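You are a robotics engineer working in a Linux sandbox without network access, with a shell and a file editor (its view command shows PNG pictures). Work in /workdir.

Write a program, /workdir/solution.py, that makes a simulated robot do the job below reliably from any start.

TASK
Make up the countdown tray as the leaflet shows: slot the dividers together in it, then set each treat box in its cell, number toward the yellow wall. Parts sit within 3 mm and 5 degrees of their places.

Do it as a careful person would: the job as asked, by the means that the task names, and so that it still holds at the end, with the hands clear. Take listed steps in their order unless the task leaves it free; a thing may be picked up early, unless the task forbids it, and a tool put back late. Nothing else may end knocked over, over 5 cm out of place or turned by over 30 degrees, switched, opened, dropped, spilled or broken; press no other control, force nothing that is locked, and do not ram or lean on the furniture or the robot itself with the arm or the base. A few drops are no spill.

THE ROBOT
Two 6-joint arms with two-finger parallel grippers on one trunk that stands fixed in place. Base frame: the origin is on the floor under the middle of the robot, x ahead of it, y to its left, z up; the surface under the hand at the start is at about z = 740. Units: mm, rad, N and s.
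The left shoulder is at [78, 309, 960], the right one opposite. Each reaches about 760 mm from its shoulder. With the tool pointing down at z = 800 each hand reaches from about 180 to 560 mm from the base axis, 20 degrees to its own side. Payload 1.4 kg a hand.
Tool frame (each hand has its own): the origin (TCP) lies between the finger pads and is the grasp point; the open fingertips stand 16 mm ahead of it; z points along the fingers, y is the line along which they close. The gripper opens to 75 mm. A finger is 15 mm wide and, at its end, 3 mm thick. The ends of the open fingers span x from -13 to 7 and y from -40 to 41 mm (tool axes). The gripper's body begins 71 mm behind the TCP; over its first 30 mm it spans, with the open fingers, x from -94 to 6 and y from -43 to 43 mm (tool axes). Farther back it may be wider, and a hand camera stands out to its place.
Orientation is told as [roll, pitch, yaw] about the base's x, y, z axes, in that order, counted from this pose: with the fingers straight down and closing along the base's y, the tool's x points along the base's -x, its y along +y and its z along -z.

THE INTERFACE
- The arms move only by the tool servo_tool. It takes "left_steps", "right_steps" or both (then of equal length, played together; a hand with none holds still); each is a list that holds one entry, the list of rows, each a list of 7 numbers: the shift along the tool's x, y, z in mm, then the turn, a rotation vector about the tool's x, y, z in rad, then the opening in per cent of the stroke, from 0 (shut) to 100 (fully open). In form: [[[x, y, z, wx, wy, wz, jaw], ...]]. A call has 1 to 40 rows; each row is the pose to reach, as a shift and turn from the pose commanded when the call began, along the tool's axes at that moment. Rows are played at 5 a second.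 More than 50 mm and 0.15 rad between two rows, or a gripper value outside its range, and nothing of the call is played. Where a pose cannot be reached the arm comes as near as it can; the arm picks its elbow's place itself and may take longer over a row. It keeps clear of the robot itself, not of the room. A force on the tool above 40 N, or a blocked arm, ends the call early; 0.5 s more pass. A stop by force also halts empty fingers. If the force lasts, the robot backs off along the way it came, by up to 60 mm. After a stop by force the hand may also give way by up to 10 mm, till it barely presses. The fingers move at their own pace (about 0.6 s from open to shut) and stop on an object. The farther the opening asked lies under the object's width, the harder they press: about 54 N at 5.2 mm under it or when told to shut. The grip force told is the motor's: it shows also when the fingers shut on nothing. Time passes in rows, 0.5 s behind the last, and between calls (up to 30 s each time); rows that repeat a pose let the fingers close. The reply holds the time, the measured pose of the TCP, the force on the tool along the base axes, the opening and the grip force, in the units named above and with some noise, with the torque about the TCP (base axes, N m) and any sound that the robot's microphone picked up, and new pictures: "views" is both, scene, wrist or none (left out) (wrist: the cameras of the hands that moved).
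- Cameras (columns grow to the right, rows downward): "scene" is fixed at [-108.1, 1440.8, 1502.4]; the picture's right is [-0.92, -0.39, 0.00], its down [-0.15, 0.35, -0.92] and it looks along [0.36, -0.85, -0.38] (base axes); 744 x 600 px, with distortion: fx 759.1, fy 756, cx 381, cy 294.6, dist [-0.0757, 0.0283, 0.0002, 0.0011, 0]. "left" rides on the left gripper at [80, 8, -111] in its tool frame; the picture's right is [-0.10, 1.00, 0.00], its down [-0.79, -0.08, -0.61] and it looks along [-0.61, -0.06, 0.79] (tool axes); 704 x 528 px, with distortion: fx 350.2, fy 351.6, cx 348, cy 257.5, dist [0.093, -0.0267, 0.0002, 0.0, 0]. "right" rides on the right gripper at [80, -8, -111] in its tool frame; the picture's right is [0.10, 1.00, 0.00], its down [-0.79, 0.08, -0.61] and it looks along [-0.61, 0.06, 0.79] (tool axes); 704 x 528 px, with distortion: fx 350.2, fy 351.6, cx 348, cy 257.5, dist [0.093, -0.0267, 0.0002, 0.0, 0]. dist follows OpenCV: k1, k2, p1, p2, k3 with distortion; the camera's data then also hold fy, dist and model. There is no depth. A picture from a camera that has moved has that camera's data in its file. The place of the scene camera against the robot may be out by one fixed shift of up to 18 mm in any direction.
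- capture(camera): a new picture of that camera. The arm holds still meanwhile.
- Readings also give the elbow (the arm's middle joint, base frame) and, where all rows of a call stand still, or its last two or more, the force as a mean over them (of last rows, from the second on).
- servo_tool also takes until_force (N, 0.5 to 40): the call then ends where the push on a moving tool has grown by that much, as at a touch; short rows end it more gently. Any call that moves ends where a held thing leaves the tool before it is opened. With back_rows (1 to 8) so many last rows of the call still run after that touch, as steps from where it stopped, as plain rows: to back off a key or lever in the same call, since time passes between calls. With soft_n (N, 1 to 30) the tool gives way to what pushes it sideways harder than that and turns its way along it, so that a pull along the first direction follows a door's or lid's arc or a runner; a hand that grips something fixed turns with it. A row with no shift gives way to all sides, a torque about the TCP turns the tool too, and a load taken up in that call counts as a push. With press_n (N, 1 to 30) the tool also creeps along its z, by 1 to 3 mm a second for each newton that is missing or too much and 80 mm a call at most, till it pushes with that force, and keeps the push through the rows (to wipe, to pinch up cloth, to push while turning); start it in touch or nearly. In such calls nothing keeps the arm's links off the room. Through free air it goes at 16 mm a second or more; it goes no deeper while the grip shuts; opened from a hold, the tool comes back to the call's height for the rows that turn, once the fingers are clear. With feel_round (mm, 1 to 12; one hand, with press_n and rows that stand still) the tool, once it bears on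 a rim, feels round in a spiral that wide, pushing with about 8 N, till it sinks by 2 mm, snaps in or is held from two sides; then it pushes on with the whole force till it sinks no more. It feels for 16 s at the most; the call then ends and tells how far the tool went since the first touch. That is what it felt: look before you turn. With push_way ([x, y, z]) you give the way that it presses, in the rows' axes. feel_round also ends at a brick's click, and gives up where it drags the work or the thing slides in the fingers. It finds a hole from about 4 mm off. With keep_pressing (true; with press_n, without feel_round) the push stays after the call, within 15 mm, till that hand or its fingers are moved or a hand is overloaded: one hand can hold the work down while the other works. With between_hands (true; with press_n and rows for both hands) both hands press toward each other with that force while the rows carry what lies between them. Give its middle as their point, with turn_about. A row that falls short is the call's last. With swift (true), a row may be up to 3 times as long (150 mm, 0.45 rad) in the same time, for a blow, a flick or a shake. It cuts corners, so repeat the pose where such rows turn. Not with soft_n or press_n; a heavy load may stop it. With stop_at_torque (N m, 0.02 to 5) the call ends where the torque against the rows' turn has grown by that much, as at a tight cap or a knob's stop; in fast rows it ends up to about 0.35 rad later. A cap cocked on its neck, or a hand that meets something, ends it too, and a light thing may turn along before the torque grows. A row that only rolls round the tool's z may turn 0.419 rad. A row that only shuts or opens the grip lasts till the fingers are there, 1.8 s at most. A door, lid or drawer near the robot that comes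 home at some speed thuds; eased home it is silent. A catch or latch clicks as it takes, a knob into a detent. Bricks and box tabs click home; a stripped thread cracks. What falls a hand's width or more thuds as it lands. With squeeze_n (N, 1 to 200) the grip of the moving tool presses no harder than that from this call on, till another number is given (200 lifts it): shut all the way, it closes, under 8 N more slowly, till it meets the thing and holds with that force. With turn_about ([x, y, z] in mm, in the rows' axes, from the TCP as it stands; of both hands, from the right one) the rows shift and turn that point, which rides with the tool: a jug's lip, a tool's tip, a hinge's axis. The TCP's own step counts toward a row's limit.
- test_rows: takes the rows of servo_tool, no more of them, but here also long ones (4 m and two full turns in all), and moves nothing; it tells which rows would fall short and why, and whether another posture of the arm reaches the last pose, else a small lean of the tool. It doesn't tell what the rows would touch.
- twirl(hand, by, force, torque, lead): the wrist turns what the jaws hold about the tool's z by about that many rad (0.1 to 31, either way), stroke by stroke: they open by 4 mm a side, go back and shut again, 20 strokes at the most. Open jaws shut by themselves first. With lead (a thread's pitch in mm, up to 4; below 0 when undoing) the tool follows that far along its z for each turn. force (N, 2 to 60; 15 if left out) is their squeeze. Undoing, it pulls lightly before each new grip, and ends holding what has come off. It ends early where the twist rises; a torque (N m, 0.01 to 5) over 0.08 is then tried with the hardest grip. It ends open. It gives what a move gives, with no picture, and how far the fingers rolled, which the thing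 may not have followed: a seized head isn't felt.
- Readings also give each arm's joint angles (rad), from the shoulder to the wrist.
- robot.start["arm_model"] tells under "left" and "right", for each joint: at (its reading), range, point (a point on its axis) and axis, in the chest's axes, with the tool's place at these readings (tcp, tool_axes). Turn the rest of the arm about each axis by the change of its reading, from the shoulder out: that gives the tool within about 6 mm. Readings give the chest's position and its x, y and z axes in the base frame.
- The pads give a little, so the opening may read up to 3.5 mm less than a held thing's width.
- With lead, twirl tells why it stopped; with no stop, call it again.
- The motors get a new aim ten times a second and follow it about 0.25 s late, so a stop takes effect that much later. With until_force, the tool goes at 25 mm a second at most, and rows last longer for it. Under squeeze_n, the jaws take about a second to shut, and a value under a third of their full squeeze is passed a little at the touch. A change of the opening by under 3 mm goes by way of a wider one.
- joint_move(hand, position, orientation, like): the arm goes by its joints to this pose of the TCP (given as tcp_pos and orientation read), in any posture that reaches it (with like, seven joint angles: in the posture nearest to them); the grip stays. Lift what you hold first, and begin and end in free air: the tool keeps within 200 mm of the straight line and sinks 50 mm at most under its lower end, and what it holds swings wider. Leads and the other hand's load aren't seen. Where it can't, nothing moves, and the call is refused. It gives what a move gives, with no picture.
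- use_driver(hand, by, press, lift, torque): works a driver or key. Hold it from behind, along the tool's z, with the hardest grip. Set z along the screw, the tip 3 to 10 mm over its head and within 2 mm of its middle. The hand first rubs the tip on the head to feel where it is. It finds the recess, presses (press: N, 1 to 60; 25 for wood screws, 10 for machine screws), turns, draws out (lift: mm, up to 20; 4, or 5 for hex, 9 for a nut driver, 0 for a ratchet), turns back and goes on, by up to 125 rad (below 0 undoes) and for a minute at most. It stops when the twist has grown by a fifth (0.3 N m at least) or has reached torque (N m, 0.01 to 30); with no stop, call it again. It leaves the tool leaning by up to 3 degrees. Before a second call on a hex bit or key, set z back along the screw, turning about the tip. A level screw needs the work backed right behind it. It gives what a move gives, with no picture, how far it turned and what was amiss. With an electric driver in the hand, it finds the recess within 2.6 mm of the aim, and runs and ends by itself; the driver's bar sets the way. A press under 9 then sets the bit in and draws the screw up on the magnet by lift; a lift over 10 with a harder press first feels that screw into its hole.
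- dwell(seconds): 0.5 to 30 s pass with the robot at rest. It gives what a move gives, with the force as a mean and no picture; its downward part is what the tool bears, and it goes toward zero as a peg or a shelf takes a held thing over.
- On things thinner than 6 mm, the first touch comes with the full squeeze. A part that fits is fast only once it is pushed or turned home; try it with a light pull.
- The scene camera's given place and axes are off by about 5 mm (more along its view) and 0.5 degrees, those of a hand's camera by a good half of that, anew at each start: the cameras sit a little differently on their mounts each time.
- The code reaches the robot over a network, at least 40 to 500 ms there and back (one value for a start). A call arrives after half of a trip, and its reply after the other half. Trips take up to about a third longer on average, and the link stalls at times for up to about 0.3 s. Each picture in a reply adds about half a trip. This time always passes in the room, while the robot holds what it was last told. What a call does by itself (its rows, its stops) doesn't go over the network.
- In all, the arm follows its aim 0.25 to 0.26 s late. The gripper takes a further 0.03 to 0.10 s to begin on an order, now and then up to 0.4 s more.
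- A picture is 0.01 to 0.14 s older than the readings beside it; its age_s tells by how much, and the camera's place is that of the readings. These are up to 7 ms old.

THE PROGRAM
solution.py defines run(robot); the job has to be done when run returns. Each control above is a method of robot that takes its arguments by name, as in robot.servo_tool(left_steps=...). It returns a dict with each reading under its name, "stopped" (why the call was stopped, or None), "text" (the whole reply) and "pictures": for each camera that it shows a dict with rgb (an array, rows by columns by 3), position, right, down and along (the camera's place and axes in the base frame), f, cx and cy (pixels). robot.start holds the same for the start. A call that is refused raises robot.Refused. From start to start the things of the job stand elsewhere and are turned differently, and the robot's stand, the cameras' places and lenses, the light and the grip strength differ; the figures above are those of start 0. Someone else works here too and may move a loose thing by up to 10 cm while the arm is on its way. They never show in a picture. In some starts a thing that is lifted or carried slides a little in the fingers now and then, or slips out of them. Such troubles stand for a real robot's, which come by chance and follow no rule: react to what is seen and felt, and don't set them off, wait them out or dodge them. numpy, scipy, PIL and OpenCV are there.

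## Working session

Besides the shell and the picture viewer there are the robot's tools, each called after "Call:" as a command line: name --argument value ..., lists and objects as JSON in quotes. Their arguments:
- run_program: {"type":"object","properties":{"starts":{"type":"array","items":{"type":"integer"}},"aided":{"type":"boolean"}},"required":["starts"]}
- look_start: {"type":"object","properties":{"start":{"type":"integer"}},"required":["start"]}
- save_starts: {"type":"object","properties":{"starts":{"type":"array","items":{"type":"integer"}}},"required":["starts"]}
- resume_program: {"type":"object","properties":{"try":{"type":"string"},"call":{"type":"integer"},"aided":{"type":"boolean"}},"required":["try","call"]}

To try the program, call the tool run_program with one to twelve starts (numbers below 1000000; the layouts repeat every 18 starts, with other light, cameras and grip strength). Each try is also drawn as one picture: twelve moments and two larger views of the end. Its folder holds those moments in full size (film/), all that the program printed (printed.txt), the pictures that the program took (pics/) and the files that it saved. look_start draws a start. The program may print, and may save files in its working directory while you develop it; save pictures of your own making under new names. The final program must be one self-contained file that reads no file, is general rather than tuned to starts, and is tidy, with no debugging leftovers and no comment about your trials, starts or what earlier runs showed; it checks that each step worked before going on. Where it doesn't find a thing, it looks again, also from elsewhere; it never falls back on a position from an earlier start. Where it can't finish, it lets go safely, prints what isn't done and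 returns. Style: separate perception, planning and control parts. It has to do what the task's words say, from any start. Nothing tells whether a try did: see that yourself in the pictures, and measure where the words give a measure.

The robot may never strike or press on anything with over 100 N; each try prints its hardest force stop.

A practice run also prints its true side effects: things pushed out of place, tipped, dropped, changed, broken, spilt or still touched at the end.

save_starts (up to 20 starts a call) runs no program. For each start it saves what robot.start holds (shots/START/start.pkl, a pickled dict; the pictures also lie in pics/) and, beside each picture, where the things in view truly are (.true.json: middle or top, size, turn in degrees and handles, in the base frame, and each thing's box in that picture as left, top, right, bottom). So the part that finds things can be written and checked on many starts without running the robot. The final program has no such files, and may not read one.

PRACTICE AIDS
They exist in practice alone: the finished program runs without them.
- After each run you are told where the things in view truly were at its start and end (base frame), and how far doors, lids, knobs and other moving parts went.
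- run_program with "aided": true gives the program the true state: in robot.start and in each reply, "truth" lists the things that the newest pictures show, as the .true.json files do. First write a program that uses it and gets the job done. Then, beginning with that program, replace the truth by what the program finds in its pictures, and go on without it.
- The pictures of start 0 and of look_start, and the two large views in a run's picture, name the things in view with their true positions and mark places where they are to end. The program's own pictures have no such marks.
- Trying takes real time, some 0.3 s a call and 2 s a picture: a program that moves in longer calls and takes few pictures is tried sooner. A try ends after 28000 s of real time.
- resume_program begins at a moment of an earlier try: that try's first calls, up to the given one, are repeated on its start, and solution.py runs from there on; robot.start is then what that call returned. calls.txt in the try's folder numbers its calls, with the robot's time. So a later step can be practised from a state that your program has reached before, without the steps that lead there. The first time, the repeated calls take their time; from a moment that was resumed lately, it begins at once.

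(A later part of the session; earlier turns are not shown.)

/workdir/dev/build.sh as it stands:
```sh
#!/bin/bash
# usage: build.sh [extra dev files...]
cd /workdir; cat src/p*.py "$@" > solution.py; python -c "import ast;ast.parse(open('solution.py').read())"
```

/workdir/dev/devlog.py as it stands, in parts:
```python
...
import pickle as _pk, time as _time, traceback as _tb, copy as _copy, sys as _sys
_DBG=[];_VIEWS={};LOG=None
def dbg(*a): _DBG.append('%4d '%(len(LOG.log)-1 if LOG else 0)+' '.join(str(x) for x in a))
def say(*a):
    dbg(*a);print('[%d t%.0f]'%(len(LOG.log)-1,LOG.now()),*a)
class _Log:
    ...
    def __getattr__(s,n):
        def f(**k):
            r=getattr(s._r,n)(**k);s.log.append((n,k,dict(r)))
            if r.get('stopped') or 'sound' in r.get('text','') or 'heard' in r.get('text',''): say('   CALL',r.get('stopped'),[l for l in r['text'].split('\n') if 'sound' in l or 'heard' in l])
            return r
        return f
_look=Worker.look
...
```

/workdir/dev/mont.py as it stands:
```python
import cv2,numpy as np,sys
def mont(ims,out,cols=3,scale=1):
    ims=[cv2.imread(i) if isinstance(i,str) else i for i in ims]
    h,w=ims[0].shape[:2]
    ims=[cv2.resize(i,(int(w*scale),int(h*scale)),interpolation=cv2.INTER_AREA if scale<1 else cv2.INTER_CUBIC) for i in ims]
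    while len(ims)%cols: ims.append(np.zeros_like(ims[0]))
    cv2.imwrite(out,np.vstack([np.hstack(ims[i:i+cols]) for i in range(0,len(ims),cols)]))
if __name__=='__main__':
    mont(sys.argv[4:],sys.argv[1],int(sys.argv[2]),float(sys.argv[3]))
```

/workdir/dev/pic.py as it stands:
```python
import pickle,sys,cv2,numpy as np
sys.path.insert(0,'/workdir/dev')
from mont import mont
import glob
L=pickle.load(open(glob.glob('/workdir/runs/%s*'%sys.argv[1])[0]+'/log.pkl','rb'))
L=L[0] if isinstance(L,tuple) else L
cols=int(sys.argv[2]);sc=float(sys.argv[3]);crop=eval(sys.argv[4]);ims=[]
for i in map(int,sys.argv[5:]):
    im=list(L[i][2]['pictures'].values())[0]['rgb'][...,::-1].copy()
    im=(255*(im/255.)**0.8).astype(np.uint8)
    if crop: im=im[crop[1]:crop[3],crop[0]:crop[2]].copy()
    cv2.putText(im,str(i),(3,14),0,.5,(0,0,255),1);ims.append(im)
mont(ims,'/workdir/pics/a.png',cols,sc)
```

```bash
cd /workdir; python - <<'EOF'
import pickle,collections,glob
c=collections.Counter()
for d in sorted(glob.glob('runs/010*'))+sorted(glob.glob('runs/009*')):
    L,R=pickle.load(open(d+'/log.pkl','rb'))
    for e in L[1:]:
        for l in e[2].get('text','').split('\n'):
            if not l.startswith(('left_','right_','t:','chest')): c[(d[-2:],l[:170])]+=1
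for k,v in c.items(): print(v,k)
EOF
ls runs/010_start60
```

```text
14 ('55', "right joints allow a turn about the tool's z of: [2.094, -2.094]")
57 ('55', 'taken')
1 ('55', "right joints allow a turn about the tool's z of: [2.094, -2.269]")
4 ('55', "left joints allow a turn about the tool's z of: [2.094, -2.094]")
4 ('55', "right joints allow a turn about the tool's z of: [1.396, -2.618]")
22 ('55', "right joints allow a turn about the tool's z of: [3.491, -0.698]")
1 ('55', "right joints allow a turn about the tool's z of: [3.316, -0.698]")
16 ('55', "right joints allow a turn about the tool's z of: [1.396, -2.793]")
13 ('55', "right joints allow a turn about the tool's z of: [1.745, -2.443]")
5 ('55', "right joints allow a turn about the tool's z of: [1.745, -2.269]")
2 ('55', "right joints allow a turn about the tool's z of: [1.92, -2.094]")
2 ('55', "right joints allow a turn about the tool's z of: [1.222, -0.524]")
3 ('55', "right joints allow a turn about the tool's z of: [1.222, -2.793]")
1 ('55', "right joints allow a turn about the tool's z of: [1.222, -0.698]")
13 ('55', "right joints allow a turn about the tool's z of: [1.92, -2.269]")
5 ('55', "right joints allow a turn about the tool's z of: [2.618, -1.396]")
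6 ('55', "right joints allow a turn about the tool's z of: [0.698, -3.491]")
4 ('55', "left joints allow a turn about the tool's z of: [2.443, -1.745]")
4 ('55', "left joints allow a turn about the tool's z of: [1.571, -2.618]")
2 ('55', "left joints allow a turn about the tool's z of: [2.269, -2.094]")
6 ('55', "right joints allow a turn about the tool's z of: [2.269, -1.92]")
1 ('55', 'stopped in row 10 (right hand): the held thing left the tool; the commanded pose is now the measured one')
10 ('55', "right joints allow a turn about the tool's z of: [2.094, -1.92]")
3 ('55', "right joints allow a turn about the tool's z of: [0.349, -4.014]")
1 ('55', "right joints allow a turn about the tool's z of: [0.698, -1.047]")
5 ('55', "right joints allow a turn about the tool's z of: [3.142, -1.047]")
5 ('55', "left joints allow a turn about the tool's z of: [2.793, -1.222]")
6 ('55', "left joints allow a turn about the tool's z of: [1.92, -2.269]")
3 ('55', "right joints allow a turn about the tool's z of: [2.618, -1.571]")
6 ('55', "right joints allow a turn about the tool's z of: [1.222, -2.967]")
1 ('55', "right joints allow a turn about the tool's z of: [0.524, -0.873]")
1 ('55', "right joints allow a turn about the tool's z of: [2.793, -1.222]")
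2 ('55', "right joints allow a turn about the tool's z of: [0.524, -1.222]")
2 ('55', "right joints allow a turn about the tool's z of: [1.396, -1.222]")
11 ('55', "right joints allow a turn about the tool's z of: [0.524, -3.665]")
1 ('55', "right joints allow a turn about the tool's z of: [0.349, -3.665]")
7 ('55', "right joints allow a turn about the tool's z of: [3.665, -0.524]")
1 ('55', "right joints allow a turn about the tool's z of: [2.269, -2.269]")
6 ('60', "right joints allow a turn about the tool's z of: [2.094, -2.094]")
65 ('60', 'taken')
4 ('60', "right joints allow a turn about the tool's z of: [2.269, -2.269]")
1 ('60', 'the right forearm leant on something, up to 4 N')
1 ('60', 'the right forearm leant on something, up to 5 N')
8 ('60', "left joints allow a turn about the tool's z of: [2.094, -2.094]")
14 ('60', 'the right forearm leant on something, up to 8 N')
2 ('60', "left joints allow a turn about the tool's z of: [2.094, -2.269]")
9 ('60', 'the right forearm leant on something, up to 7 N')
41 ('60', 'the right forearm leant on something, up to 9 N')
3 ('60', "left joints allow a turn about the tool's z of: [0.698, -0.349]")
7 ('60', "left joints allow a turn about the tool's z of: [0.698, -0.524]")
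12 ('60', "left joints allow a turn about the tool's z of: [0.698, -3.491]")
11 ('60', "left joints allow a turn about the tool's z of: [1.92, -2.269]")
1 ('60', "left joints allow a turn about the tool's z of: [0.698, -3.316]")
6 ('60', "left joints allow a turn about the tool's z of: [1.92, -2.094]")
30 ('60', "left joints allow a turn about the tool's z of: [2.443, -1.745]")
25 ('60', "left joints allow a turn about the tool's z of: [2.269, -1.92]")
15 ('60', "left joints allow a turn about the tool's z of: [1.745, -2.269]")
1 ('60', 'the right forearm leant on something, up to 10 N')
1 ('60', "right joints allow a turn about the tool's z of: [1.222, -2.793]")
15 ('60', 'the right forearm leant on something, up to 12 N')
3 ('60', "right joints allow a turn about the tool's z of: [1.222, -2.967]")
3 ('60', "right joints allow a turn about the tool's z of: [2.618, -1.396]")
1 ('60', "right joints allow a turn about the tool's z of: [2.793, -1.396]")
5 ('60', "left joints allow a turn about the tool's z of: [1.571, -2.443]")
5 ('60', 'the right forearm leant on something, up to 11 N')
7 ('60', "left joints allow a turn about the tool's z of: [2.094, -1.92]")
36 ('60', 'the right forearm leant on something, up to 14 N')
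14 ('60', 'the right forearm leant on something, up to 13 N')
3 ('60', "left joints allow a turn about the tool's z of: [2.269, -2.269]")
5 ('60', "right joints allow a turn about the tool's z of: [2.967, -1.222]")
4 ('60', "right joints allow a turn about the tool's z of: [1.047, -3.142]")
3 ('60', "right joints allow a turn about the tool's z of: [2.094, -2.269]")
1 ('60', 'the right forearm leant on something, up to 34 N')
53 ('60', 'stops so far: 1')
1 ('60', 'stopped in row 16 (right hand): the arm was blocked; the commanded pose is now the measured one')
17 ('60', 'the right forearm leant on something, up to 16 N')
15 ('60', "left joints allow a turn about the tool's z of: [2.793, -1.396]")
37 ('60', 'the right forearm leant on something, up to 15 N')
5 ('60', "left joints allow a turn about the tool's z of: [0.349, -3.84]")
7 ('60', "left joints allow a turn about the tool's z of: [2.967, -1.222]")
2 ('60', "left joints allow a turn about the tool's z of: [2.269, -2.094]")
1 ('60', "right joints allow a turn about the tool's z of: [2.443, -1.571]")
10 ('60', "right joints allow a turn about the tool's z of: [2.443, -1.745]")
8 ('60', "right joints allow a turn about the tool's z of: [1.745, -2.443]")
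1 ('60', 'the right forearm leant on something, up to 43 N')
57 ('60', 'stops so far: 2')
1 ('60', 'stopped in row 17 (right hand): the arm was blocked; the commanded pose is now the measured one')
5 ('60', "right joints allow a turn about the tool's z of: [1.92, -2.269]")
3 ('60', "right joints allow a turn about the tool's z of: [2.269, -1.745]")
3 ('60', "left joints allow a turn about the tool's z of: [1.047, -3.142]")
6 ('60', "left joints allow a turn about the tool's z of: [2.443, -1.571]")
1 ('60', "left joints allow a turn about the tool's z of: [1.047, -0.698]")
3 ('60', "left joints allow a turn about the tool's z of: [3.491, -0.698]")
18 ('60', 'stops so far: 3, the hardest at 40 N')
1 ('60', 'stopped in row 17 (right hand): the force on the tool passed its limit at 40 N (the readings are from after the stop); the commanded pose is now the measured one')
1 ('60', "left joints allow a turn about the tool's z of: [2.269, -1.745]")
8 ('61', "right joints allow a turn about the tool's z of: [2.094, -2.094]")
67 ('61', 'taken')
28 ('61', "left joints allow a turn about the tool's z of: [2.094, -2.094]")
5 ('61', "left joints allow a turn about the tool's z of: [2.269, -1.92]")
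7 ('61', "left joints allow a turn about the tool's z of: [0.698, -0.349]")
2 ('61', "left joints allow a turn about the tool's z of: [0.698, -0.524]")
1 ('61', "left joints allow a turn about the tool's z of: [0.698, -0.175]")
17 ('61', "left joints allow a turn about the tool's z of: [0.873, -3.316]")
11 ('61', "left joints allow a turn about the tool's z of: [1.92, -2.094]")
1 ('61', "left joints allow a turn about the tool's z of: [0.873, -3.142]")
17 ('61', "left joints allow a turn about the tool's z of: [2.443, -1.571]")
1 ('61', "left joints allow a turn about the tool's z of: [2.269, -1.745]")
4 ('61', "left joints allow a turn about the tool's z of: [1.92, -2.269]")
12 ('61', "left joints allow a turn about the tool's z of: [2.443, -1.745]")
3 ('61', "right joints allow a turn about the tool's z of: [1.222, -2.967]")
5 ('61', "right joints allow a turn about the tool's z of: [3.316, -0.873]")
1 ('61', "left joints allow a turn about the tool's z of: [1.571, -2.443]")
4 ('61', "left joints allow a turn about the tool's z of: [1.745, -2.443]")
24 ('61', "left joints allow a turn about the tool's z of: [2.094, -1.92]")
3 ('61', "left joints allow a turn about the tool's z of: [3.84, -0.349]")
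1 ('61', "left joints allow a turn about the tool's z of: [4.014, -0.175]")
2 ('61', "left joints allow a turn about the tool's z of: [0.349, -3.84]")
3 ('61', "left joints allow a turn about the tool's z of: [0.524, -3.84]")
8 ('61', "right joints allow a turn about the tool's z of: [3.142, -1.047]")
4 ('61', "right joints allow a turn about the tool's z of: [1.047, -3.142]")
1 ('61', "right joints allow a turn about the tool's z of: [2.094, -2.269]")
2 ('61', "left joints allow a turn about the tool's z of: [2.269, -2.269]")
9 ('61', "right joints allow a turn about the tool's z of: [1.92, -2.094]")
1 ('61', "right joints allow a turn about the tool's z of: [2.269, -2.094]")
6 ('61', "left joints allow a turn about the tool's z of: [0.524, -3.665]")
5 ('61', "left joints allow a turn about the tool's z of: [1.745, -2.269]")
1 ('61', "left joints allow a turn about the tool's z of: [0.349, -3.665]")
2 ('61', "left joints allow a turn about the tool's z of: [2.793, -1.396]")
5 ('61', "left joints allow a turn about the tool's z of: [2.618, -1.396]")
1 ('61', "left joints allow a turn about the tool's z of: [2.094, -2.269]")
5 ('61', "right joints allow a turn about the tool's z of: [2.094, -1.92]")
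5 ('61', "left joints allow a turn about the tool's z of: [3.491, -0.698]")
3 ('61', "right joints allow a turn about the tool's z of: [3.84, -0.349]")
7 ('61', "right joints allow a turn about the tool's z of: [1.571, -2.443]")
1 ('61', "left joints allow a turn about the tool's z of: [0.175, 0.0]")
4 ('61', "left joints allow a turn about the tool's z of: [0.175, -0.175]")
7 ('61', "left joints allow a turn about the tool's z of: [3.665, -0.524]")
5 ('61', "right joints allow a turn about the tool's z of: [2.793, -1.396]")
4 ('61', "right joints allow a turn about the tool's z of: [1.92, -2.269]")
2 ('61', "left joints allow a turn about the tool's z of: [3.316, -0.698]")
2 ('61', "left joints allow a turn about the tool's z of: [3.316, -0.873]")
6 ('62', "right joints allow a turn about the tool's z of: [2.094, -2.094]")
178 ('62', 'taken')
3 ('62', "right joints allow a turn about the tool's z of: [2.269, -2.269]")
77 ('62', "left joints allow a turn about the tool's z of: [2.094, -2.094]")
17 ('62', "left joints allow a turn about the tool's z of: [2.269, -2.269]")
3 ('62', "right joints allow a turn about the tool's z of: [2.269, -2.094]")
14 ('62', "left joints allow a turn about the tool's z of: [2.443, -1.745]")
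8 ('62', "left joints allow a turn about the tool's z of: [0.873, -0.349]")
3 ('62', "left joints allow a turn about the tool's z of: [0.873, -0.175]")
12 ('62', "left joints allow a turn about the tool's z of: [1.047, -3.142]")
41 ('62', "left joints allow a turn about the tool's z of: [2.269, -1.92]")
1 ('62', "left joints allow a turn about the tool's z of: [1.047, -0.873]")
2 ('62', "left joints allow a turn about the tool's z of: [1.047, -0.698]")
1 ('62', "left joints allow a turn about the tool's z of: [1.047, -0.349]")
1 ('62', "left joints allow a turn about the tool's z of: [1.047, -2.967]")
15 ('62', "left joints allow a turn about the tool's z of: [2.618, -1.396]")
13 ('62', "left joints allow a turn about the tool's z of: [2.618, -1.571]")
1 ('62', "left joints allow a turn about the tool's z of: [2.443, -1.571]")
4 ('62', "left joints allow a turn about the tool's z of: [2.269, -2.094]")
9 ('62', "right joints allow a turn about the tool's z of: [1.396, -2.793]")
4 ('62', "right joints allow a turn about the tool's z of: [1.396, -2.618]")
9 ('62', "right joints allow a turn about the tool's z of: [2.967, -1.222]")
1 ('62', "right joints allow a turn about the tool's z of: [2.967, -1.047]")
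3 ('62', "left joints allow a turn about the tool's z of: [0.0, -4.189]")
7 ('62', "left joints allow a turn about the tool's z of: [2.269, -1.745]")
4 ('62', "left joints allow a turn about the tool's z of: [2.094, -2.269]")
40 ('62', "left joints allow a turn about the tool's z of: [1.745, -2.443]")
23 ('62', "left joints allow a turn about the tool's z of: [1.571, -2.443]")
1 ('62', "left joints allow a turn about the tool's z of: [1.571, -2.618]")
1 ('62', "right joints allow a turn about the tool's z of: [4.189, 0.0]")
2 ('62', "right joints allow a turn about the tool's z of: [4.014, -0.175]")
4 ('62', "right joints allow a turn about the tool's z of: [1.222, -2.793]")
2 ('62', "left joints allow a turn about the tool's z of: [1.92, -2.269]")
7 ('62', "left joints allow a turn about the tool's z of: [1.745, -2.269]")
1 ('62', "right joints allow a turn about the tool's z of: [0.873, -0.349]")
3 ('62', "right joints allow a turn about the tool's z of: [3.84, -0.349]")
8 ('62', "right joints allow a turn about the tool's z of: [1.745, -2.443]")
1 ('62', "right joints allow a turn about the tool's z of: [0.524, -3.665]")
3 ('62', "right joints allow a turn about the tool's z of: [0.524, -3.491]")
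2 ('62', "right joints allow a turn about the tool's z of: [2.618, -1.396]")
5 ('62', "right joints allow a turn about the tool's z of: [2.618, -1.571]")
3 ('62', "left joints allow a turn about the tool's z of: [3.491, -0.698]")
1 ('62', "left joints allow a turn about the tool's z of: [3.665, -0.524]")
5 ('62', "right joints allow a turn about the tool's z of: [1.92, -2.094]")
3 ('62', "right joints allow a turn about the tool's z of: [3.142, -1.047]")
1 ('62', "right joints allow a turn about the tool's z of: [3.316, -0.873]")
1 ('62', "left joints allow a turn about the tool's z of: [0.698, -3.316]")
4 ('62', "left joints allow a turn about the tool's z of: [0.873, -3.316]")
1 ('62', "right joints allow a turn about the tool's z of: [2.269, -1.745]")
9 ('63', "right joints allow a turn about the tool's z of: [2.094, -2.094]")
56 ('63', 'taken')
4 ('63', "right joints allow a turn about the tool's z of: [2.094, -2.269]")
1 ('63', "right joints allow a turn about the tool's z of: [2.269, -2.269]")
3 ('63', "left joints allow a turn about the tool's z of: [2.094, -2.094]")
3 ('63', "left joints allow a turn about the tool's z of: [2.269, -2.269]")
1 ('63', "left joints allow a turn about the tool's z of: [2.094, -2.269]")
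4 ('63', "left joints allow a turn about the tool's z of: [2.443, -1.571]")
6 ('63', "left joints allow a turn about the tool's z of: [0.873, -0.349]")
3 ('63', "left joints allow a turn about the tool's z of: [0.873, -0.524]")
1 ('63', "left joints allow a turn about the tool's z of: [0.873, -0.175]")
10 ('63', "left joints allow a turn about the tool's z of: [1.047, -3.142]")
6 ('63', "left joints allow a turn about the tool's z of: [2.269, -1.745]")
1 ('63', "left joints allow a turn about the tool's z of: [1.047, -0.698]")
6 ('63', "left joints allow a turn about the tool's z of: [1.222, -2.967]")
10 ('63', "left joints allow a turn about the tool's z of: [2.443, -1.745]")
15 ('63', "left joints allow a turn about the tool's z of: [2.793, -1.396]")
10 ('63', "left joints allow a turn about the tool's z of: [2.618, -1.396]")
8 ('63', "left joints allow a turn about the tool's z of: [2.269, -1.92]")
6 ('63', "left joints allow a turn about the tool's z of: [2.618, -1.571]")
1 ('63', "right joints allow a turn about the tool's z of: [2.443, -1.745]")
4 ('63', "right joints allow a turn about the tool's z of: [2.269, -1.745]")
13 ('63', "right joints allow a turn about the tool's z of: [2.094, -1.92]")
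5 ('63', "left joints allow a turn about the tool's z of: [1.92, -2.094]")
2 ('63', "left joints allow a turn about the tool's z of: [2.269, -2.094]")
3 ('63', "right joints allow a turn about the tool's z of: [1.396, -2.967]")
4 ('63', "right joints allow a turn about the tool's z of: [3.316, -0.873]")
1 ('63', "right joints allow a turn about the tool's z of: [2.269, -2.094]")
4 ('63', "left joints allow a turn about the tool's z of: [1.396, -2.793]")
1 ('63', "right joints allow a turn about the tool's z of: [0.0, -4.189]")
3 ('63', "right joints allow a turn about the tool's z of: [0.0, -4.014]")
1 ('63', "right joints allow a turn about the tool's z of: [0.349, -1.222]")
5 ('63', "right joints allow a turn about the tool's z of: [2.967, -1.047]")
4 ('63', "left joints allow a turn about the tool's z of: [3.142, -0.873]")
4 ('63', "left joints allow a turn about the tool's z of: [1.571, -2.618]")
1 ('63', "right joints allow a turn about the tool's z of: [2.793, -1.222]")
3 ('63', "right joints allow a turn about the tool's z of: [2.793, -1.396]")
7 ('63', "right joints allow a turn about the tool's z of: [1.92, -2.094]")
4 ('63', "right joints allow a turn about the tool's z of: [1.745, -2.269]")
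4 ('63', "left joints allow a turn about the tool's z of: [0.524, -3.665]")
1 ('63', "right joints allow a turn about the tool's z of: [0.698, -0.698]")
4 ('63', "right joints allow a turn about the tool's z of: [0.698, -3.316]")
1 ('63', "right joints allow a turn about the tool's z of: [2.269, -1.92]")
13 ('65', "right joints allow a turn about the tool's z of: [2.094, -2.094]")
57 ('65', 'taken')
2 ('65', "right joints allow a turn about the tool's z of: [2.094, -2.269]")
3 ('65', "left joints allow a turn about the tool's z of: [2.094, -2.094]")
1 ('65', "left joints allow a turn about the tool's z of: [2.269, -2.094]")
5 ('65', "left joints allow a turn about the tool's z of: [2.443, -1.571]")
6 ('65', "left joints allow a turn about the tool's z of: [0.873, -0.524]")
1 ('65', "left joints allow a turn about the tool's z of: [0.873, -0.698]")
3 ('65', "left joints allow a turn about the tool's z of: [0.873, -0.349]")
18 ('65', "left joints allow a turn about the tool's z of: [1.047, -3.142]")
13 ('65', "left joints allow a turn about the tool's z of: [2.269, -1.92]")
1 ('65', "left joints allow a turn about the tool's z of: [2.269, -1.745]")
1 ('65', "left joints allow a turn about the tool's z of: [1.047, -0.873]")
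1 ('65', "left joints allow a turn about the tool's z of: [1.047, -2.967]")
9 ('65', "left joints allow a turn about the tool's z of: [2.443, -1.745]")
9 ('65', "left joints allow a turn about the tool's z of: [2.793, -1.396]")
2 ('65', "left joints allow a turn about the tool's z of: [2.618, -1.571]")
14 ('65', "left joints allow a turn about the tool's z of: [2.618, -1.396]")
5 ('65', "left joints allow a turn about the tool's z of: [2.269, -2.269]")
1 ('65', "right joints allow a turn about the tool's z of: [0.698, -3.491]")
3 ('65', "right joints allow a turn about the tool's z of: [0.698, -3.316]")
6 ('65', "right joints allow a turn about the tool's z of: [2.269, -1.745]")
9 ('65', "right joints allow a turn about the tool's z of: [2.443, -1.745]")
9 ('65', "left joints allow a turn about the tool's z of: [2.967, -1.222]")
4 ('65', "left joints allow a turn about the tool's z of: [0.873, -3.316]")
1 ('65', "right joints allow a turn about the tool's z of: [2.443, -1.571]")
1 ('65', "right joints allow a turn about the tool's z of: [1.92, -2.094]")
2 ('65', "right joints allow a turn about the tool's z of: [2.269, -2.094]")
5 ('65', "left joints allow a turn about the tool's z of: [1.92, -2.094]")
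13 ('65', "right joints allow a turn about the tool's z of: [2.094, -1.92]")
6 ('65', "right joints allow a turn about the tool's z of: [1.745, -2.269]")
1 ('65', "left joints allow a turn about the tool's z of: [0.175, -4.014]")
3 ('65', "left joints allow a turn about the tool's z of: [0.349, -3.84]")
1 ('65', "left joints allow a turn about the tool's z of: [0.524, -1.222]")
1 ('65', "left joints allow a turn about the tool's z of: [2.967, -1.047]")
1 ('65', "right joints allow a turn about the tool's z of: [1.047, -0.698]")
4 ('65', "right joints allow a turn about the tool's z of: [1.047, -0.873]")
11 ('65', "right joints allow a turn about the tool's z of: [1.396, -2.618]")
1 ('65', "right joints allow a turn about the tool's z of: [1.571, -2.443]")
3 ('65', "right joints allow a turn about the tool's z of: [2.793, -1.222]")
1 ('65', "right joints allow a turn about the tool's z of: [2.967, -1.222]")
1 ('65', "left joints allow a turn about the tool's z of: [0.873, -3.142]")
1 ('65', "left joints allow a turn about the tool's z of: [2.094, -2.269]")
1 ('65', "right joints allow a turn about the tool's z of: [2.269, -1.92]")
6 ('56', "right joints allow a turn about the tool's z of: [2.094, -2.094]")
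88 ('56', 'taken')
2 ('56', "right joints allow a turn about the tool's z of: [2.094, -2.269]")
7 ('56', "left joints allow a turn about the tool's z of: [2.094, -2.094]")
5 ('56', "left joints allow a turn about the tool's z of: [2.443, -1.745]")
27 ('56', "left joints allow a turn about the tool's z of: [0.873, -0.349]")
6 ('56', "left joints allow a turn about the tool's z of: [0.873, -0.524]")
17 ('56', "left joints allow a turn about the tool's z of: [0.873, -0.175]")
2 ('56', "left joints allow a turn about the tool's z of: [0.873, 0.0]")
3 ('56', "left joints allow a turn about the tool's z of: [0.873, -3.142]")
10 ('56', "left joints allow a turn about the tool's z of: [2.269, -1.92]")
1 ('56', "left joints allow a turn about the tool's z of: [0.873, -0.873]")
1 ('56', "left joints allow a turn about the tool's z of: [0.873, -1.047]")
5 ('56', "left joints allow a turn about the tool's z of: [1.047, -3.142]")
7 ('56', "left joints allow a turn about the tool's z of: [2.269, -1.745]")
25 ('56', "left joints allow a turn about the tool's z of: [2.618, -1.396]")
1 ('56', "left joints allow a turn about the tool's z of: [2.443, -1.571]")
4 ('56', "left joints allow a turn about the tool's z of: [2.094, -1.92]")
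15 ('56', "left joints allow a turn about the tool's z of: [2.618, -1.571]")
1 ('56', "right joints allow a turn about the tool's z of: [0.349, -3.84]")
3 ('56', "right joints allow a turn about the tool's z of: [0.349, -3.665]")
8 ('56', "right joints allow a turn about the tool's z of: [2.443, -1.745]")
1 ('56', "left joints allow a turn about the tool's z of: [1.047, -0.175]")
3 ('56', "left joints allow a turn about the tool's z of: [4.014, -0.175]")
1 ('56', "left joints allow a turn about the tool's z of: [1.396, -0.349]")
5 ('56', "left joints allow a turn about the tool's z of: [1.396, -2.618]")
1 ('56', "left joints allow a turn about the tool's z of: [2.094, -2.269]")
9 ('56', "right joints allow a turn about the tool's z of: [1.92, -2.094]")
1 ('56', "right joints allow a turn about the tool's z of: [2.094, -1.92]")
6 ('56', "right joints allow a turn about the tool's z of: [2.269, -1.92]")
1 ('56', "right joints allow a turn about the tool's z of: [2.443, -1.571]")
1 ('56', "right joints allow a turn about the tool's z of: [0.873, -0.698]")
7 ('56', "right joints allow a turn about the tool's z of: [0.873, -3.142]")
1 ('56', "right joints allow a turn about the tool's z of: [2.269, -2.269]")
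14 ('56', "left joints allow a turn about the tool's z of: [3.665, -0.524]")
13 ('56', "left joints allow a turn about the tool's z of: [1.92, -2.269]")
2 ('56', "left joints allow a turn about the tool's z of: [2.269, -2.094]")
5 ('56', "right joints allow a turn about the tool's z of: [1.745, -2.269]")
3 ('56', "right joints allow a turn about the tool's z of: [2.793, -1.396]")
1 ('56', "right joints allow a turn about the tool's z of: [2.793, -1.222]")
2 ('56', "right joints allow a turn about the tool's z of: [2.269, -2.094]")
9 ('56', "right joints allow a turn about the tool's z of: [3.316, -0.873]")
6 ('56', "right joints allow a turn about the tool's z of: [1.396, -2.618]")
4 ('56', "left joints allow a turn about the tool's z of: [1.571, -2.618]")
4 ('56', "right joints allow a turn about the tool's z of: [2.967, -1.222]")
8 ('56', "right joints allow a turn about the tool's z of: [1.92, -2.269]")
1 ('56', "right joints allow a turn about the tool's z of: [2.269, -1.745]")
3 ('66', "right joints allow a turn about the tool's z of: [2.094, -2.094]")
65 ('66', 'taken')
5 ('66', "right joints allow a turn about the tool's z of: [2.094, -2.269]")
15 ('66', "left joints allow a turn about the tool's z of: [2.094, -2.094]")
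10 ('66', "left joints allow a turn about the tool's z of: [2.443, -1.745]")
10 ('66', "left joints allow a turn about the tool's z of: [0.873, -3.142]")
37 ('66', "left joints allow a turn about the tool's z of: [1.047, -3.142]")
15 ('66', "left joints allow a turn about the tool's z of: [2.269, -1.92]")
13 ('66', "left joints allow a turn about the tool's z of: [2.094, -1.92]")
1 ('66', "left joints allow a turn about the tool's z of: [1.222, -2.967]")
16 ('66', "left joints allow a turn about the tool's z of: [2.618, -1.396]")
35 ('66', "left joints allow a turn about the tool's z of: [2.618, -1.571]")
4 ('66', "left joints allow a turn about the tool's z of: [1.92, -2.269]")
1 ('66', "left joints allow a turn about the tool's z of: [1.222, -2.793]")
2 ('66', "left joints allow a turn about the tool's z of: [1.396, -2.793]")
4 ('66', "left joints allow a turn about the tool's z of: [1.571, -2.443]")
1 ('66', 'stopped in row 7 (left hand): the held thing left the tool; the commanded pose is now the measured one')
3 ('66', "left joints allow a turn about the tool's z of: [1.92, -2.094]")
2 ('66', "left joints allow a turn about the tool's z of: [1.745, -2.443]")
1 ('66', "left joints allow a turn about the tool's z of: [0.349, -0.349]")
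3 ('66', "left joints allow a turn about the tool's z of: [0.349, -0.698]")
5 ('66', "right joints allow a turn about the tool's z of: [1.396, -2.618]")
3 ('66', "right joints allow a turn about the tool's z of: [3.316, -0.698]")
1 ('66', "right joints allow a turn about the tool's z of: [3.491, -0.698]")
8 ('66', "left joints allow a turn about the tool's z of: [2.443, -1.571]")
1 ('66', "right joints allow a turn about the tool's z of: [0.349, -3.84]")
3 ('66', "right joints allow a turn about the tool's z of: [0.524, -3.665]")
6 ('66', "right joints allow a turn about the tool's z of: [2.793, -1.396]")
1 ('66', "left joints allow a turn about the tool's z of: [0.698, -3.665]")
3 ('66', "left joints allow a turn about the tool's z of: [0.698, -3.491]")
2 ('66', "left joints allow a turn about the tool's z of: [2.094, -2.269]")
1 ('66', "right joints allow a turn about the tool's z of: [2.618, -1.745]")
1 ('66', "right joints allow a turn about the tool's z of: [2.618, -1.047]")
2 ('66', "right joints allow a turn about the tool's z of: [2.618, -1.222]")
4 ('66', "right joints allow a turn about the tool's z of: [1.047, -2.967]")
4 ('66', "right joints allow a turn about the tool's z of: [2.269, -1.92]")
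5 ('66', "right joints allow a turn about the tool's z of: [1.571, -2.443]")
1 ('66', "right joints allow a turn about the tool's z of: [1.571, -2.618]")
3 ('66', "left joints allow a turn about the tool's z of: [3.316, -0.873]")
calls.txt
debug.txt
film
film.png
log.pkl
pics
printed.txt
solution.py
```

```bash
cd /workdir; python - <<'EOF'
s=open('dev/devlog.py').read()
s=s.replace("            return r\n","""            odd=[l for l in r.get('text','').split('\\n') if not l.startswith(('left_','right_','t:','chest','taken','stop')) and 'joints allow' not in l]
            if odd and odd[0][:30] not in _SEEN: _SEEN.add(odd[0][:30]);say('   ODD',odd)
            return r
""").replace("_DBG=[];","_SEEN=set();_DBG=[];")
open('dev/devlog.py','w').write(s)
EOF
bash dev/build.sh dev/devlog.py
```

```text
(no output)
```

Call:
run_program --starts '[78,73,77,80,72,76]'

```text
start 78: the program ran to its end; ended at 8 s after 9 calls; force stops 0; side effects: none; picture: runs/011_start78/film.png
truly, at the start (base frame, mm): black divider middle [530.0, 320.0, 760.0], turned 0.0 degrees; purple divider middle [530.0, 362.0, 760.0], turned 0.0 degrees; black divider middle [530.0, 404.0, 760.0], turned 0.0 degrees; purple divider middle [530.0, 446.0, 760.0], turned 0.0 degrees; orange treat box middle [533.0, -83.0, 775.0], turned 0.0 degrees; white treat box middle [624.0, 635.0, 769.0], turned -9.0 degrees; green treat box middle [515.0, -279.0, 772.0], turned 90.0 degrees; purple treat box middle [537.0, -172.0, 775.0], turned -113.0 degrees; yellow treat box middle [327.0, 260.0, 769.0], turned 138.0 degrees; red treat box middle [532.0, 5.0, 775.0], turned -156.0 degrees; teal treat box middle [427.0, -237.0, 775.0], turned -124.0 degrees; pink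 treat box middle [446.0, 588.0, 769.0], turned 20.0 degrees; black treat box middle [699.0, -176.0, 775.0], turned 107.0 degrees; countdown tray middle [530.0, 195.0, 762.0], turned -90.0 degrees; countdown project board middle [565.0, 145.0, 747.0], turned -90.0 degrees
truly, at the end (base frame, mm): black divider middle [530.0, 320.0, 760.0], turned 0.0 degrees; purple divider middle [530.0, 362.0, 760.0], turned 0.0 degrees; black divider middle [530.0, 404.0, 760.0], turned 0.0 degrees; purple divider middle [530.0, 446.0, 760.0], turned 0.0 degrees; orange treat box middle [533.0, -83.0, 775.0], turned 0.0 degrees; white treat box middle [624.0, 635.0, 769.0], turned -9.0 degrees; green treat box middle [515.0, -279.0, 772.0], turned 90.0 degrees; purple treat box middle [537.0, -172.0, 775.0], turned -113.0 degrees; yellow treat box middle [327.0, 260.0, 769.0], turned 138.0 degrees; red treat box middle [532.0, 5.0, 775.0], turned -156.0 degrees; teal treat box middle [427.0, -237.0, 775.0], turned -124.0 degrees; pink treat box middle [446.0, 588.0, 769.0], turned 20.0 degrees; black treat box middle [699.0, -176.0, 775.0], turned 107.0 degrees
Stopped: the right camera does not find the mat and the tray.
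Traceback (most recent call last):
  File "solution.py", line 1950, in run
    try: _run(LOG)
         ~~~~^^^^^
  File "solution.py", line 1914, in run
    step(worker)
    ~~~~^^^^^^^^
  File "solution.py", line 1539, in park
    self.travel_to_posture(PARK)
    ~~~~~~~~~~~~~~~~~~~~~~^^^^^^
  File "solution.py", line 1554, in travel_to_posture
    self.travel(self.arm.model.tool(clear_of_walls(self.arm.model, joints)))
    ~~~~~~~~~~~^^^^^^^^^^^^^^^^^^^^^^^^^^^^^^^^^^^^^^^^^^^^^^^^^^^^^^^^^^^^^
  File "solution.py", line 1548, in travel
    route = plan_route(arm.model, arm.pose, goal, balls, self.scene.blocks(load))
  File "solution.py", line 1238, in plan_route
    room = clearance([model.tool(joints) for joints in path], balls, blocks).min()
           ~~~~~~~~~^^^^^^^^^^^^^^^^^^^^^^^^^^^^^^^^^^^^^^^^^^^^^^^^^^^^^^^^
  File "solution.py", line 1073, in clearance
    local = apply(inverse(pose), centres)
                  ~~~~~~~^^^^^^
  File "solution.py", line 59, in inverse
    return frame(pose[:3, :3].T, -pose[:3, :3].T @ pose[:3, 3])
                 ~~~~^^^^^^^^
TypeError: 'NoneType' object is not subscriptable

real 19 cpu 1 calls 10 pics 4

start 73: the program ran to its end; ended at 536 s after 238 calls; force stops 0; side effects: none; picture: runs/011_start73/film.png
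truly, at the start (base frame, mm): black divider middle [480.0, -30.0, 760.0], turned 0.0 degrees; purple divider middle [480.0, 12.0, 760.0], turned 0.0 degrees; black divider middle [480.0, 54.0, 760.0], turned 0.0 degrees; purple divider middle [480.0, 96.0, 760.0], turned 0.0 degrees; orange treat box middle [299.0, -249.0, 769.0], turned 120.0 degrees; white treat box middle [406.0, 285.0, 769.0], turned 62.0 degrees; green treat box middle [630.0, -237.0, 775.0], turned 11.0 degrees; purple treat box middle [509.0, -681.0, 769.0], turned -111.0 degrees; yellow treat box middle [646.0, 156.0, 775.0], turned -3.0 degrees; red treat box middle [529.0, -321.0, 775.0], turned -104.0 degrees; teal treat box middle [467.0, -479.0, 775.0], turned 35.0 degrees; pink treat box middle [351.0, 174.0, 773.0], turned 94.0 degrees; black treat box middle [627.0, -367.0, 775.0], turned -35.0 degrees; countdown tray middle [480.0, -155.0, 762.0], turned -90.0 degrees; countdown project board middle [515.0, -205.0, 747.0], turned -90.0 degrees
truly, at the end (base frame, mm): black divider middle [507.0, -156.0, 764.0], turned 90.0 degrees; purple divider middle [481.0, -183.0, 764.0], turned 0.0 degrees; black divider middle [454.0, -156.0, 764.0], turned 90.0 degrees; purple divider middle [481.0, -130.0, 764.0], turned 0.0 degrees; orange treat box middle [533.0, -103.0, 779.0], turned -90.0 degrees; white treat box middle [534.0, -155.0, 779.0], turned -90.0 degrees; green treat box middle [534.0, -208.0, 779.0], turned -90.0 degrees; purple treat box middle [480.0, -103.0, 779.0], turned -90.0 degrees; yellow treat box middle [482.0, -158.0, 779.0], turned -90.0 degrees; red treat box middle [479.0, -210.0, 779.0], turned -90.0 degrees; teal treat box middle [427.0, -105.0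, 779.0], turned -90.0 degrees; pink treat box middle [428.0, -155.0, 779.0], turned -90.0 degrees; black treat box middle [427.0, -208.0, 779.0], turned -90.0 degrees
[18 t17] black divider
[37 t72]    divider 156 160 [-80.49  -0.05   1.2   80.51  -0.01   1.19]
[37 t72] black divider
[54 t112]    divider 148 151 [-80.5   -0.07   1.51  80.5   -0.06   1.31]
[54 t112] purple divider
[73 t155]    divider 139 149 [-80.59   0.04   0.58  80.41   0.23   1.05]
[73 t155] purple divider
[94 t202]    divider 78 116 [-80.54  -0.01   0.03  80.46   0.09   0.21]
[94 t202] green treat box
[107 t230] white treat box
[133 t291] orange treat box
[146 t321] red treat box
The red treat box: it is not where it was seen.
[148 t327] SETBACK it is not where it was seen
[148 t327] red treat box
[148 t327] SEARCH red treat box [  48.96 -165.95   -0.14]
[150 t330]    found [  49.17 -165.89   -0.26] False
[163 t356] yellow treat box
[177 t389] purple treat box
[191 t423] black treat box
[205 t452] pink treat box
[218 t486] teal treat box
[235 t529]    seated orange shown 0.66 sup 1.43 col 1.00 knob 0.00 [-0.07  0.34  0.15  0.16 -0.25  0.5 ]
[235 t529] orange treat box
[235 t529] SEARCH orange treat box [53.31 52.65  4.  ]
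[237 t531]    found [52.23 52.35  4.82] True
The tray is made up.
real 921 cpu 31 calls 239 pics 57

start 77: the program ran to its end; ended at 651 s after 288 calls; force stops 0; side effects: none; picture: runs/011_start77/film.png
truly, at the start (base frame, mm): black divider middle [530.0, 270.0, 760.0], turned 0.0 degrees; purple divider middle [530.0, 312.0, 760.0], turned 0.0 degrees; black divider middle [530.0, 354.0, 760.0], turned 0.0 degrees; purple divider middle [530.0, 396.0, 760.0], turned 0.0 degrees; orange treat box middle [540.0, -62.0, 775.0], turned -10.0 degrees; white treat box middle [531.0, 554.0, 769.0], turned -116.0 degrees; green treat box middle [441.0, -357.0, 769.0], turned -136.0 degrees; purple treat box middle [563.0, -171.0, 775.0], turned 7.0 degrees; yellow treat box middle [447.0, 508.0, 773.0], turned -137.0 degrees; red treat box middle [477.0, 15.0, 775.0], turned -6.0 degrees; teal treat box middle [709.0, -214.0, 775.0], turned -56.0 degrees; pink treat box middle [666.0, 206.0, 775.0], turned -80.0 degrees; black treat box middle [638.0, 5.0, 775.0], turned 76.0 degrees
truly, at the end (base frame, mm): black divider middle [540.0, 150.0, 764.0], turned -83.0 degrees; purple divider middle [517.0, 120.0, 764.0], turned 7.0 degrees; black divider middle [487.0, 143.0, 764.0], turned -83.0 degrees; purple divider middle [510.0, 172.0, 764.0], turned 7.0 degrees; orange treat box middle [560.0, 204.0, 779.0], turned -82.0 degrees; white treat box middle [567.0, 153.0, 779.0], turned -83.0 degrees; green treat box middle [572.0, 100.0, 779.0], turned -83.0 degrees; purple treat box middle [506.0, 199.0, 779.0], turned -83.0 degrees; yellow treat box middle [515.0, 146.0, 779.0], turned -82.0 degrees; red treat box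 middle [521.0, 94.0, 779.0], turned -83.0 degrees; teal treat box middle [455.0, 192.0, 779.0], turned -83.0 degrees; pink treat box middle [462.0, 139.0, 779.0], turned -83.0 degrees; black treat box middle [467.0, 87.0, 779.0], turned -83.0 degrees
[18 t19] black divider
[35 t66]    divider 159 159 [-80.58   0.1    0.54  80.42   0.28   0.91]
[35 t66] black divider
[53 t110]    divider 161 162 [-80.56   0.03  -0.7   80.44   0.15  -1.62]
[53 t110] purple divider
[72 t154]    divider 151 158 [-80.58  -0.03   0.43  80.42  -0.17   0.38]
[72 t154] purple divider
[92 t199]    divider 161 162 [-80.62  -0.05   0.11  80.38  -0.26   0.85]
[92 t199] green treat box
[119 t260] white treat box
[135 t296] orange treat box
[149 t326] red treat box
[164 t361] yellow treat box
[179 t394] purple treat box
[206 t456] black treat box
[233 t525] pink treat box
[241 t545]    missed
[243 t548] SEEK TRAY
[258 t581] teal treat box
[285 t644]    seated green shown 0.59 sup 2.10 col 1.00 knob 0.51 [ -0.4   -0.2    0.4   -0.3    0.92 178.51]
[285 t644] green treat box
[285 t644] SEARCH green treat box [ 42.28 -44.29   4.  ]
[287 t646]    found [ 42.23 -44.58   3.65] True
The tray is made up.
real 1071 cpu 40 calls 289 pics 66

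start 80: the program ran to its end; ended at 1560 s after 766 calls; force stops 0; side effects: none; picture: runs/011_start80/film.png
truly, at the start (base frame, mm): black divider middle [530.0, 120.0, 760.0], turned 0.0 degrees; purple divider middle [530.0, 162.0, 760.0], turned 0.0 degrees; black divider middle [530.0, 204.0, 760.0], turned 0.0 degrees; purple divider middle [530.0, 246.0, 760.0], turned 0.0 degrees; orange treat box middle [417.0, -352.0, 775.0], turned 85.0 degrees; white treat box middle [303.0, 222.0, 769.0], turned 175.0 degrees; green treat box middle [677.0, -370.0, 775.0], turned 149.0 degrees; purple treat box middle [516.0, -165.0, 775.0], turned -5.0 degrees; yellow treat box middle [670.0, 311.0, 775.0], turned -32.0 degrees; red treat box middle [401.0, -233.0, 773.0], turned 38.0 degrees; teal treat box middle [658.0, -520.0, 769.0], turned 36.0 degrees; pink treat box middle [657.0, 152.0, 775.0], turned 136.0 degrees; black treat box middle [430.0, -436.0, 775.0], turned 110.0 degrees; countdown tray middle [530.0, -5.0, 762.0], turned -90.0 degrees; countdown project board middle [565.0, -55.0, 747.0], turned -90.0 degrees
truly, at the end (base frame, mm): black divider middle [504.0, -3.0, 764.0], turned -91.0 degrees; purple divider middle [530.0, 23.0, 764.0], turned -1.0 degrees; orange treat box middle [583.0, 50.0, 779.0], turned -90.0 degrees; white treat box middle [582.0, -4.0, 779.0], turned -91.0 degrees; green treat box middle [581.0, -56.0, 779.0], turned -90.0 degrees; purple treat box middle [531.0, 49.0, 779.0], turned -91.0 degrees; yellow treat box middle [530.0, -3.0, 779.0], turned -91.0 degrees; red treat box middle [529.0, -57.0, 779.0], turned -91.0 degrees; teal treat box middle [578.0, -316.0, 769.0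], turned 68.0 degrees; pink treat box middle [477.0, -3.0, 779.0], turned -91.0 degrees; black treat box middle [475.0, -56.0, 779.0], turned -91.0 degrees
right hand): the held thing left the tool; the commanded pose is now the measured one.
[241 t599] SETBACK the right arm stopped short: stopped in row 13 (right hand): the held thing left the tool; the commanded pose is now the measured one
[241 t599] teal treat box
[244 t603] SEARCH teal treat box [  12.05 -267.33    0.  ]
The teal treat box: it is not to be seen.
[283 t671] SETBACK it is not to be seen
[283 t671] teal treat box
[283 t671] SEARCH teal treat box [  12.05 -267.33    0.  ]
The teal treat box: it is not to be seen.
[323 t745] SETBACK it is not to be seen
[323 t745] teal treat box
[323 t745] SEARCH teal treat box [  12.05 -267.33    0.  ]
The teal treat box: it is not to be seen.
[363 t818] SETBACK it is not to be seen
[363 t818] teal treat box
[363 t818] SEARCH teal treat box [  12.05 -267.33    0.  ]
The teal treat box: it is not to be seen.
[403 t891] SETBACK it is not to be seen
[403 t891] teal treat box
[403 t891] SEARCH teal treat box [  12.05 -267.33    0.  ]
The teal treat box: it is not to be seen.
[443 t964] SETBACK it is not to be seen
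[443 t964] teal treat box
[443 t964] SEARCH teal treat box [  12.05 -267.33    0.  ]
The teal treat box: it is not to be seen.
[483 t1038] SETBACK it is not to be seen
[486 t1047] teal treat box
[486 t1047] SEARCH teal treat box [  12.05 -267.33    0.  ]
The teal treat box: it is not to be seen.
[525 t1117] SETBACK it is not to be seen
[525 t1117] teal treat box
[525 t1117] SEARCH teal treat box [  12.05 -267.33    0.  ]
The teal treat box: it is not to be seen.
[565 t1190] SETBACK it is not to be seen
[565 t1190] teal treat box
[565 t1190] SEARCH teal treat box [  12.05 -267.33    0.  ]
The teal treat box: it is not to be seen.
[605 t1263] SETBACK it is not to be seen
[605 t1263] teal treat box
[605 t1263] SEARCH teal treat box [  12.05 -267.33    0.  ]
The teal treat box: it is not to be seen.
[645 t1336] SETBACK it is not to be seen
[645 t1336] teal treat box
[645 t1336] SEARCH teal treat box [  12.05 -267.33    0.  ]
The teal treat box: it is not to be seen.
[685 t1409] SETBACK it is not to be seen
[685 t1409] teal treat box
[685 t1409] SEARCH teal treat box [  12.05 -267.33    0.  ]
The teal treat box: it is not to be seen.
[725 t1482] SETBACK it is not to be seen
[725 t1482] teal treat box
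[725 t1482] SEARCH teal treat box [  12.05 -267.33    0.  ]
The teal treat box: it is not to be seen.
[765 t1556] SETBACK it is not to be seen
Not in place: teal treat box.
real 2210 cpu 109 calls 767 pics 303

start 72: the program ran to its end; ended at 740 s after 297 calls; force stops 0; side effects: none; picture: runs/011_start72/film.png
truly, at the start (base frame, mm): black divider middle [530.0, 170.0, 760.0], turned 0.0 degrees; purple divider middle [530.0, 212.0, 760.0], turned 0.0 degrees; black divider middle [530.0, 254.0, 760.0], turned 0.0 degrees; purple divider middle [530.0, 296.0, 760.0], turned 0.0 degrees; orange treat box middle [456.0, -464.0, 769.0], turned 135.0 degrees; white treat box middle [310.0, 282.0, 769.0], turned 172.0 degrees; green treat box middle [690.0, -373.0, 775.0], turned 120.0 degrees; purple treat box middle [286.0, -257.0, 769.0], turned 57.0 degrees; yellow treat box middle [673.0, 207.0, 775.0], turned 38.0 degrees; red treat box middle [490.0, -177.0, 775.0], turned 28.0 degrees; pink treat box middle [403.0, 379.0, 773.0], turned -62.0 degrees; black treat box middle [293.0, -357.0, 769.0], turned 148.0 degrees; countdown tray middle [530.0, 45.0, 762.0], turned -90.0 degrees; countdown project board middle [565.0, -5.0, 747.0], turned -90.0 degrees
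truly, at the end (base frame, mm): black divider middle [558.0, 47.0, 764.0], turned -91.0 degrees; purple divider middle [532.0, 21.0, 764.0], turned -1.0 degrees; black divider middle [506.0, 48.0, 764.0], turned -91.0 degrees; purple divider middle [532.0, 74.0, 764.0], turned -1.0 degrees; orange treat box middle [587.0, 100.0, 779.0], turned -91.0 degrees; white treat box middle [586.0, 47.0, 779.0], turned -91.0 degrees; green treat box middle [585.0, -8.0, 779.0], turned -91.0 degrees; purple treat box middle [533.0, 100.0, 779.0], turned -91.0 degrees; yellow treat box middle [533.0, 47.0, 779.0], turned -91.0 degrees; red treat box middle [530.0, -7.0, 779.0], turned -91.0 degrees; teal treat box middle [481.0, 103.0, 779.0], turned -91.0 degrees; pink treat box middle [480.0, 48.0, 779.0], turned -91.0 degrees; black treat box middle [479.0, -5.0, 779.0], turned -91.0 degrees
[18 t20] black divider
[37 t76]    divider 140 144 [-80.55   0.01  -0.72  80.45   0.15  -0.82]
[37 t76] black divider
[52 t124]    missed
[62 t155]    missed
[75 t186]    divider 159 159 [-80.58   0.07   0.97  80.42   0.27   0.28]
[75 t186] purple divider
[95 t236]    divider 141 144 [-80.59  -0.05   0.59  80.41  -0.23   0.89]
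[95 t236] purple divider
[115 t286]    divider 153 155 [-80.61  -0.06   0.59  80.39  -0.27   0.82]
[115 t286] green treat box
[125 t312]    CALL stopped in row 2 (right hand): the held thing left the tool; the commanded pose is now the measured one []
The green treat box: the right arm stopped short: stopped in row 2 (right hand): the held thing left the tool; the commanded pose is now the measured one.
[126 t313] SETBACK the right arm stopped short: stopped in row 2 (right hand): the held thing left the tool; the commanded pose is now the measured one
[126 t313] green treat box
[129 t317] SEARCH green treat box [-179.42   87.56    0.  ]
[132 t327]    found [-178.44   86.88   -6.07] False
[147 t366] white treat box
[164 t410] orange treat box
[179 t448] red treat box
[194 t484] yellow treat box
[219 t542] purple treat box
[244 t608] black treat box
[257 t639] pink treat box
The pink treat box: it is not where it was seen.
[260 t647] SETBACK it is not where it was seen
[260 t647] pink treat box
[260 t647] SEARCH pink treat box [-121.63  333.72   -1.97]
[262 t650]    found [-119.21  334.77   -2.58] False
[277 t683] teal treat box
The tray is made up.
real 1220 cpu 34 calls 298 pics 63

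start 76: the program ran to its end; ended at 655 s after 253 calls; force stops 0; side effects: none; picture: runs/011_start76/film.png
truly, at the start (base frame, mm): black divider middle [480.0, 70.0, 760.0], turned 0.0 degrees; purple divider middle [480.0, 112.0, 760.0], turned 0.0 degrees; black divider middle [480.0, 154.0, 760.0], turned 0.0 degrees; purple divider middle [480.0, 196.0, 760.0], turned 0.0 degrees; orange treat box middle [405.0, -586.0, 769.0], turned 38.0 degrees; white treat box middle [435.0, 388.0, 769.0], turned 163.0 degrees; green treat box middle [640.0, -188.0, 775.0], turned -12.0 degrees; purple treat box middle [551.0, -471.0, 775.0], turned -69.0 degrees; yellow treat box middle [250.0, 193.0, 769.0], turned -157.0 degrees; red treat box middle [501.0, -195.0, 775.0], turned -62.0 degrees; teal treat box middle [549.0, -353.0, 775.0], turned -43.0 degrees; pink treat box middle [661.0, 284.0, 775.0], turned -170.0 degrees; black treat box middle [299.0, -234.0, 769.0], turned 70.0 degrees
truly, at the end (base frame, mm): black divider middle [506.0, -55.0, 764.0], turned 90.0 degrees; purple divider middle [479.0, -82.0, 764.0], turned 0.0 degrees; black divider middle [453.0, -55.0, 764.0], turned -90.0 degrees; purple divider middle [480.0, -29.0, 764.0], turned 0.0 degrees; orange treat box middle [532.0, -2.0, 779.0], turned -90.0 degrees; white treat box middle [532.0, -56.0, 779.0], turned -90.0 degrees; green treat box middle [532.0, -109.0, 779.0], turned -90.0 degrees; purple treat box middle [479.0, -2.0, 779.0], turned -90.0 degrees; yellow treat box middle [481.0, -54.0, 779.0], turned -90.0 degrees; red treat box middle [479.0, -109.0, 779.0], turned -90.0 degrees; teal treat box middle [427.0, -3.0, 779.0],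 turned -90.0 degrees; pink treat box middle [427.0, -54.0, 779.0], turned -90.0 degrees; black treat box middle [425.0, -108.0, 779.0], turned -90.0 degrees
[18 t23] black divider
[38 t85]    divider 150 150 [-80.5   -0.02   0.99  80.5    0.01   0.14]
[38 t85] black divider
[57 t138]    divider 154 154 [-80.57   0.04   0.06  80.43   0.21   0.37]
[57 t138] purple divider
[77 t190]    divider 142 143 [-80.58   0.01  -0.57  80.41  -0.2    0.18]
[77 t190] purple divider
[95 t234]    divider 144 145 [-80.53   0.05  -0.4   80.47  -0.03  -0.02]
[95 t234] green treat box
[110 t272] white treat box
[135 t342] orange treat box
[158 t405] red treat box
[173 t442] yellow treat box
[175 t450] MOVED yellow treat box [  -0.53    0.28   -0.56    0.62    0.23 -178.86]
[189 t487] purple treat box
[192 t496] MOVED purple treat box [-49.44  42.67  -0.15  -0.02  -0.     9.08]
[208 t533] black treat box
[222 t570] pink treat box
[237 t612] teal treat box
The tray is made up.
real 1016 cpu 32 calls 254 pics 58
```

```bash
cd /workdir; cat runs/011_start78/calls.txt | cut -c1-100; python dev/pic.py 011_start78 2 1 None 3 5 7 9
```

```text
1 0.8 s joint_move
2 2.5 s servo_tool
3 2.5 s capture
4 3.9 s servo_tool
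5 4.0 s capture
6 5.7 s servo_tool
7 5.8 s capture
8 7.8 s servo_tool
9 7.9 s capture
```

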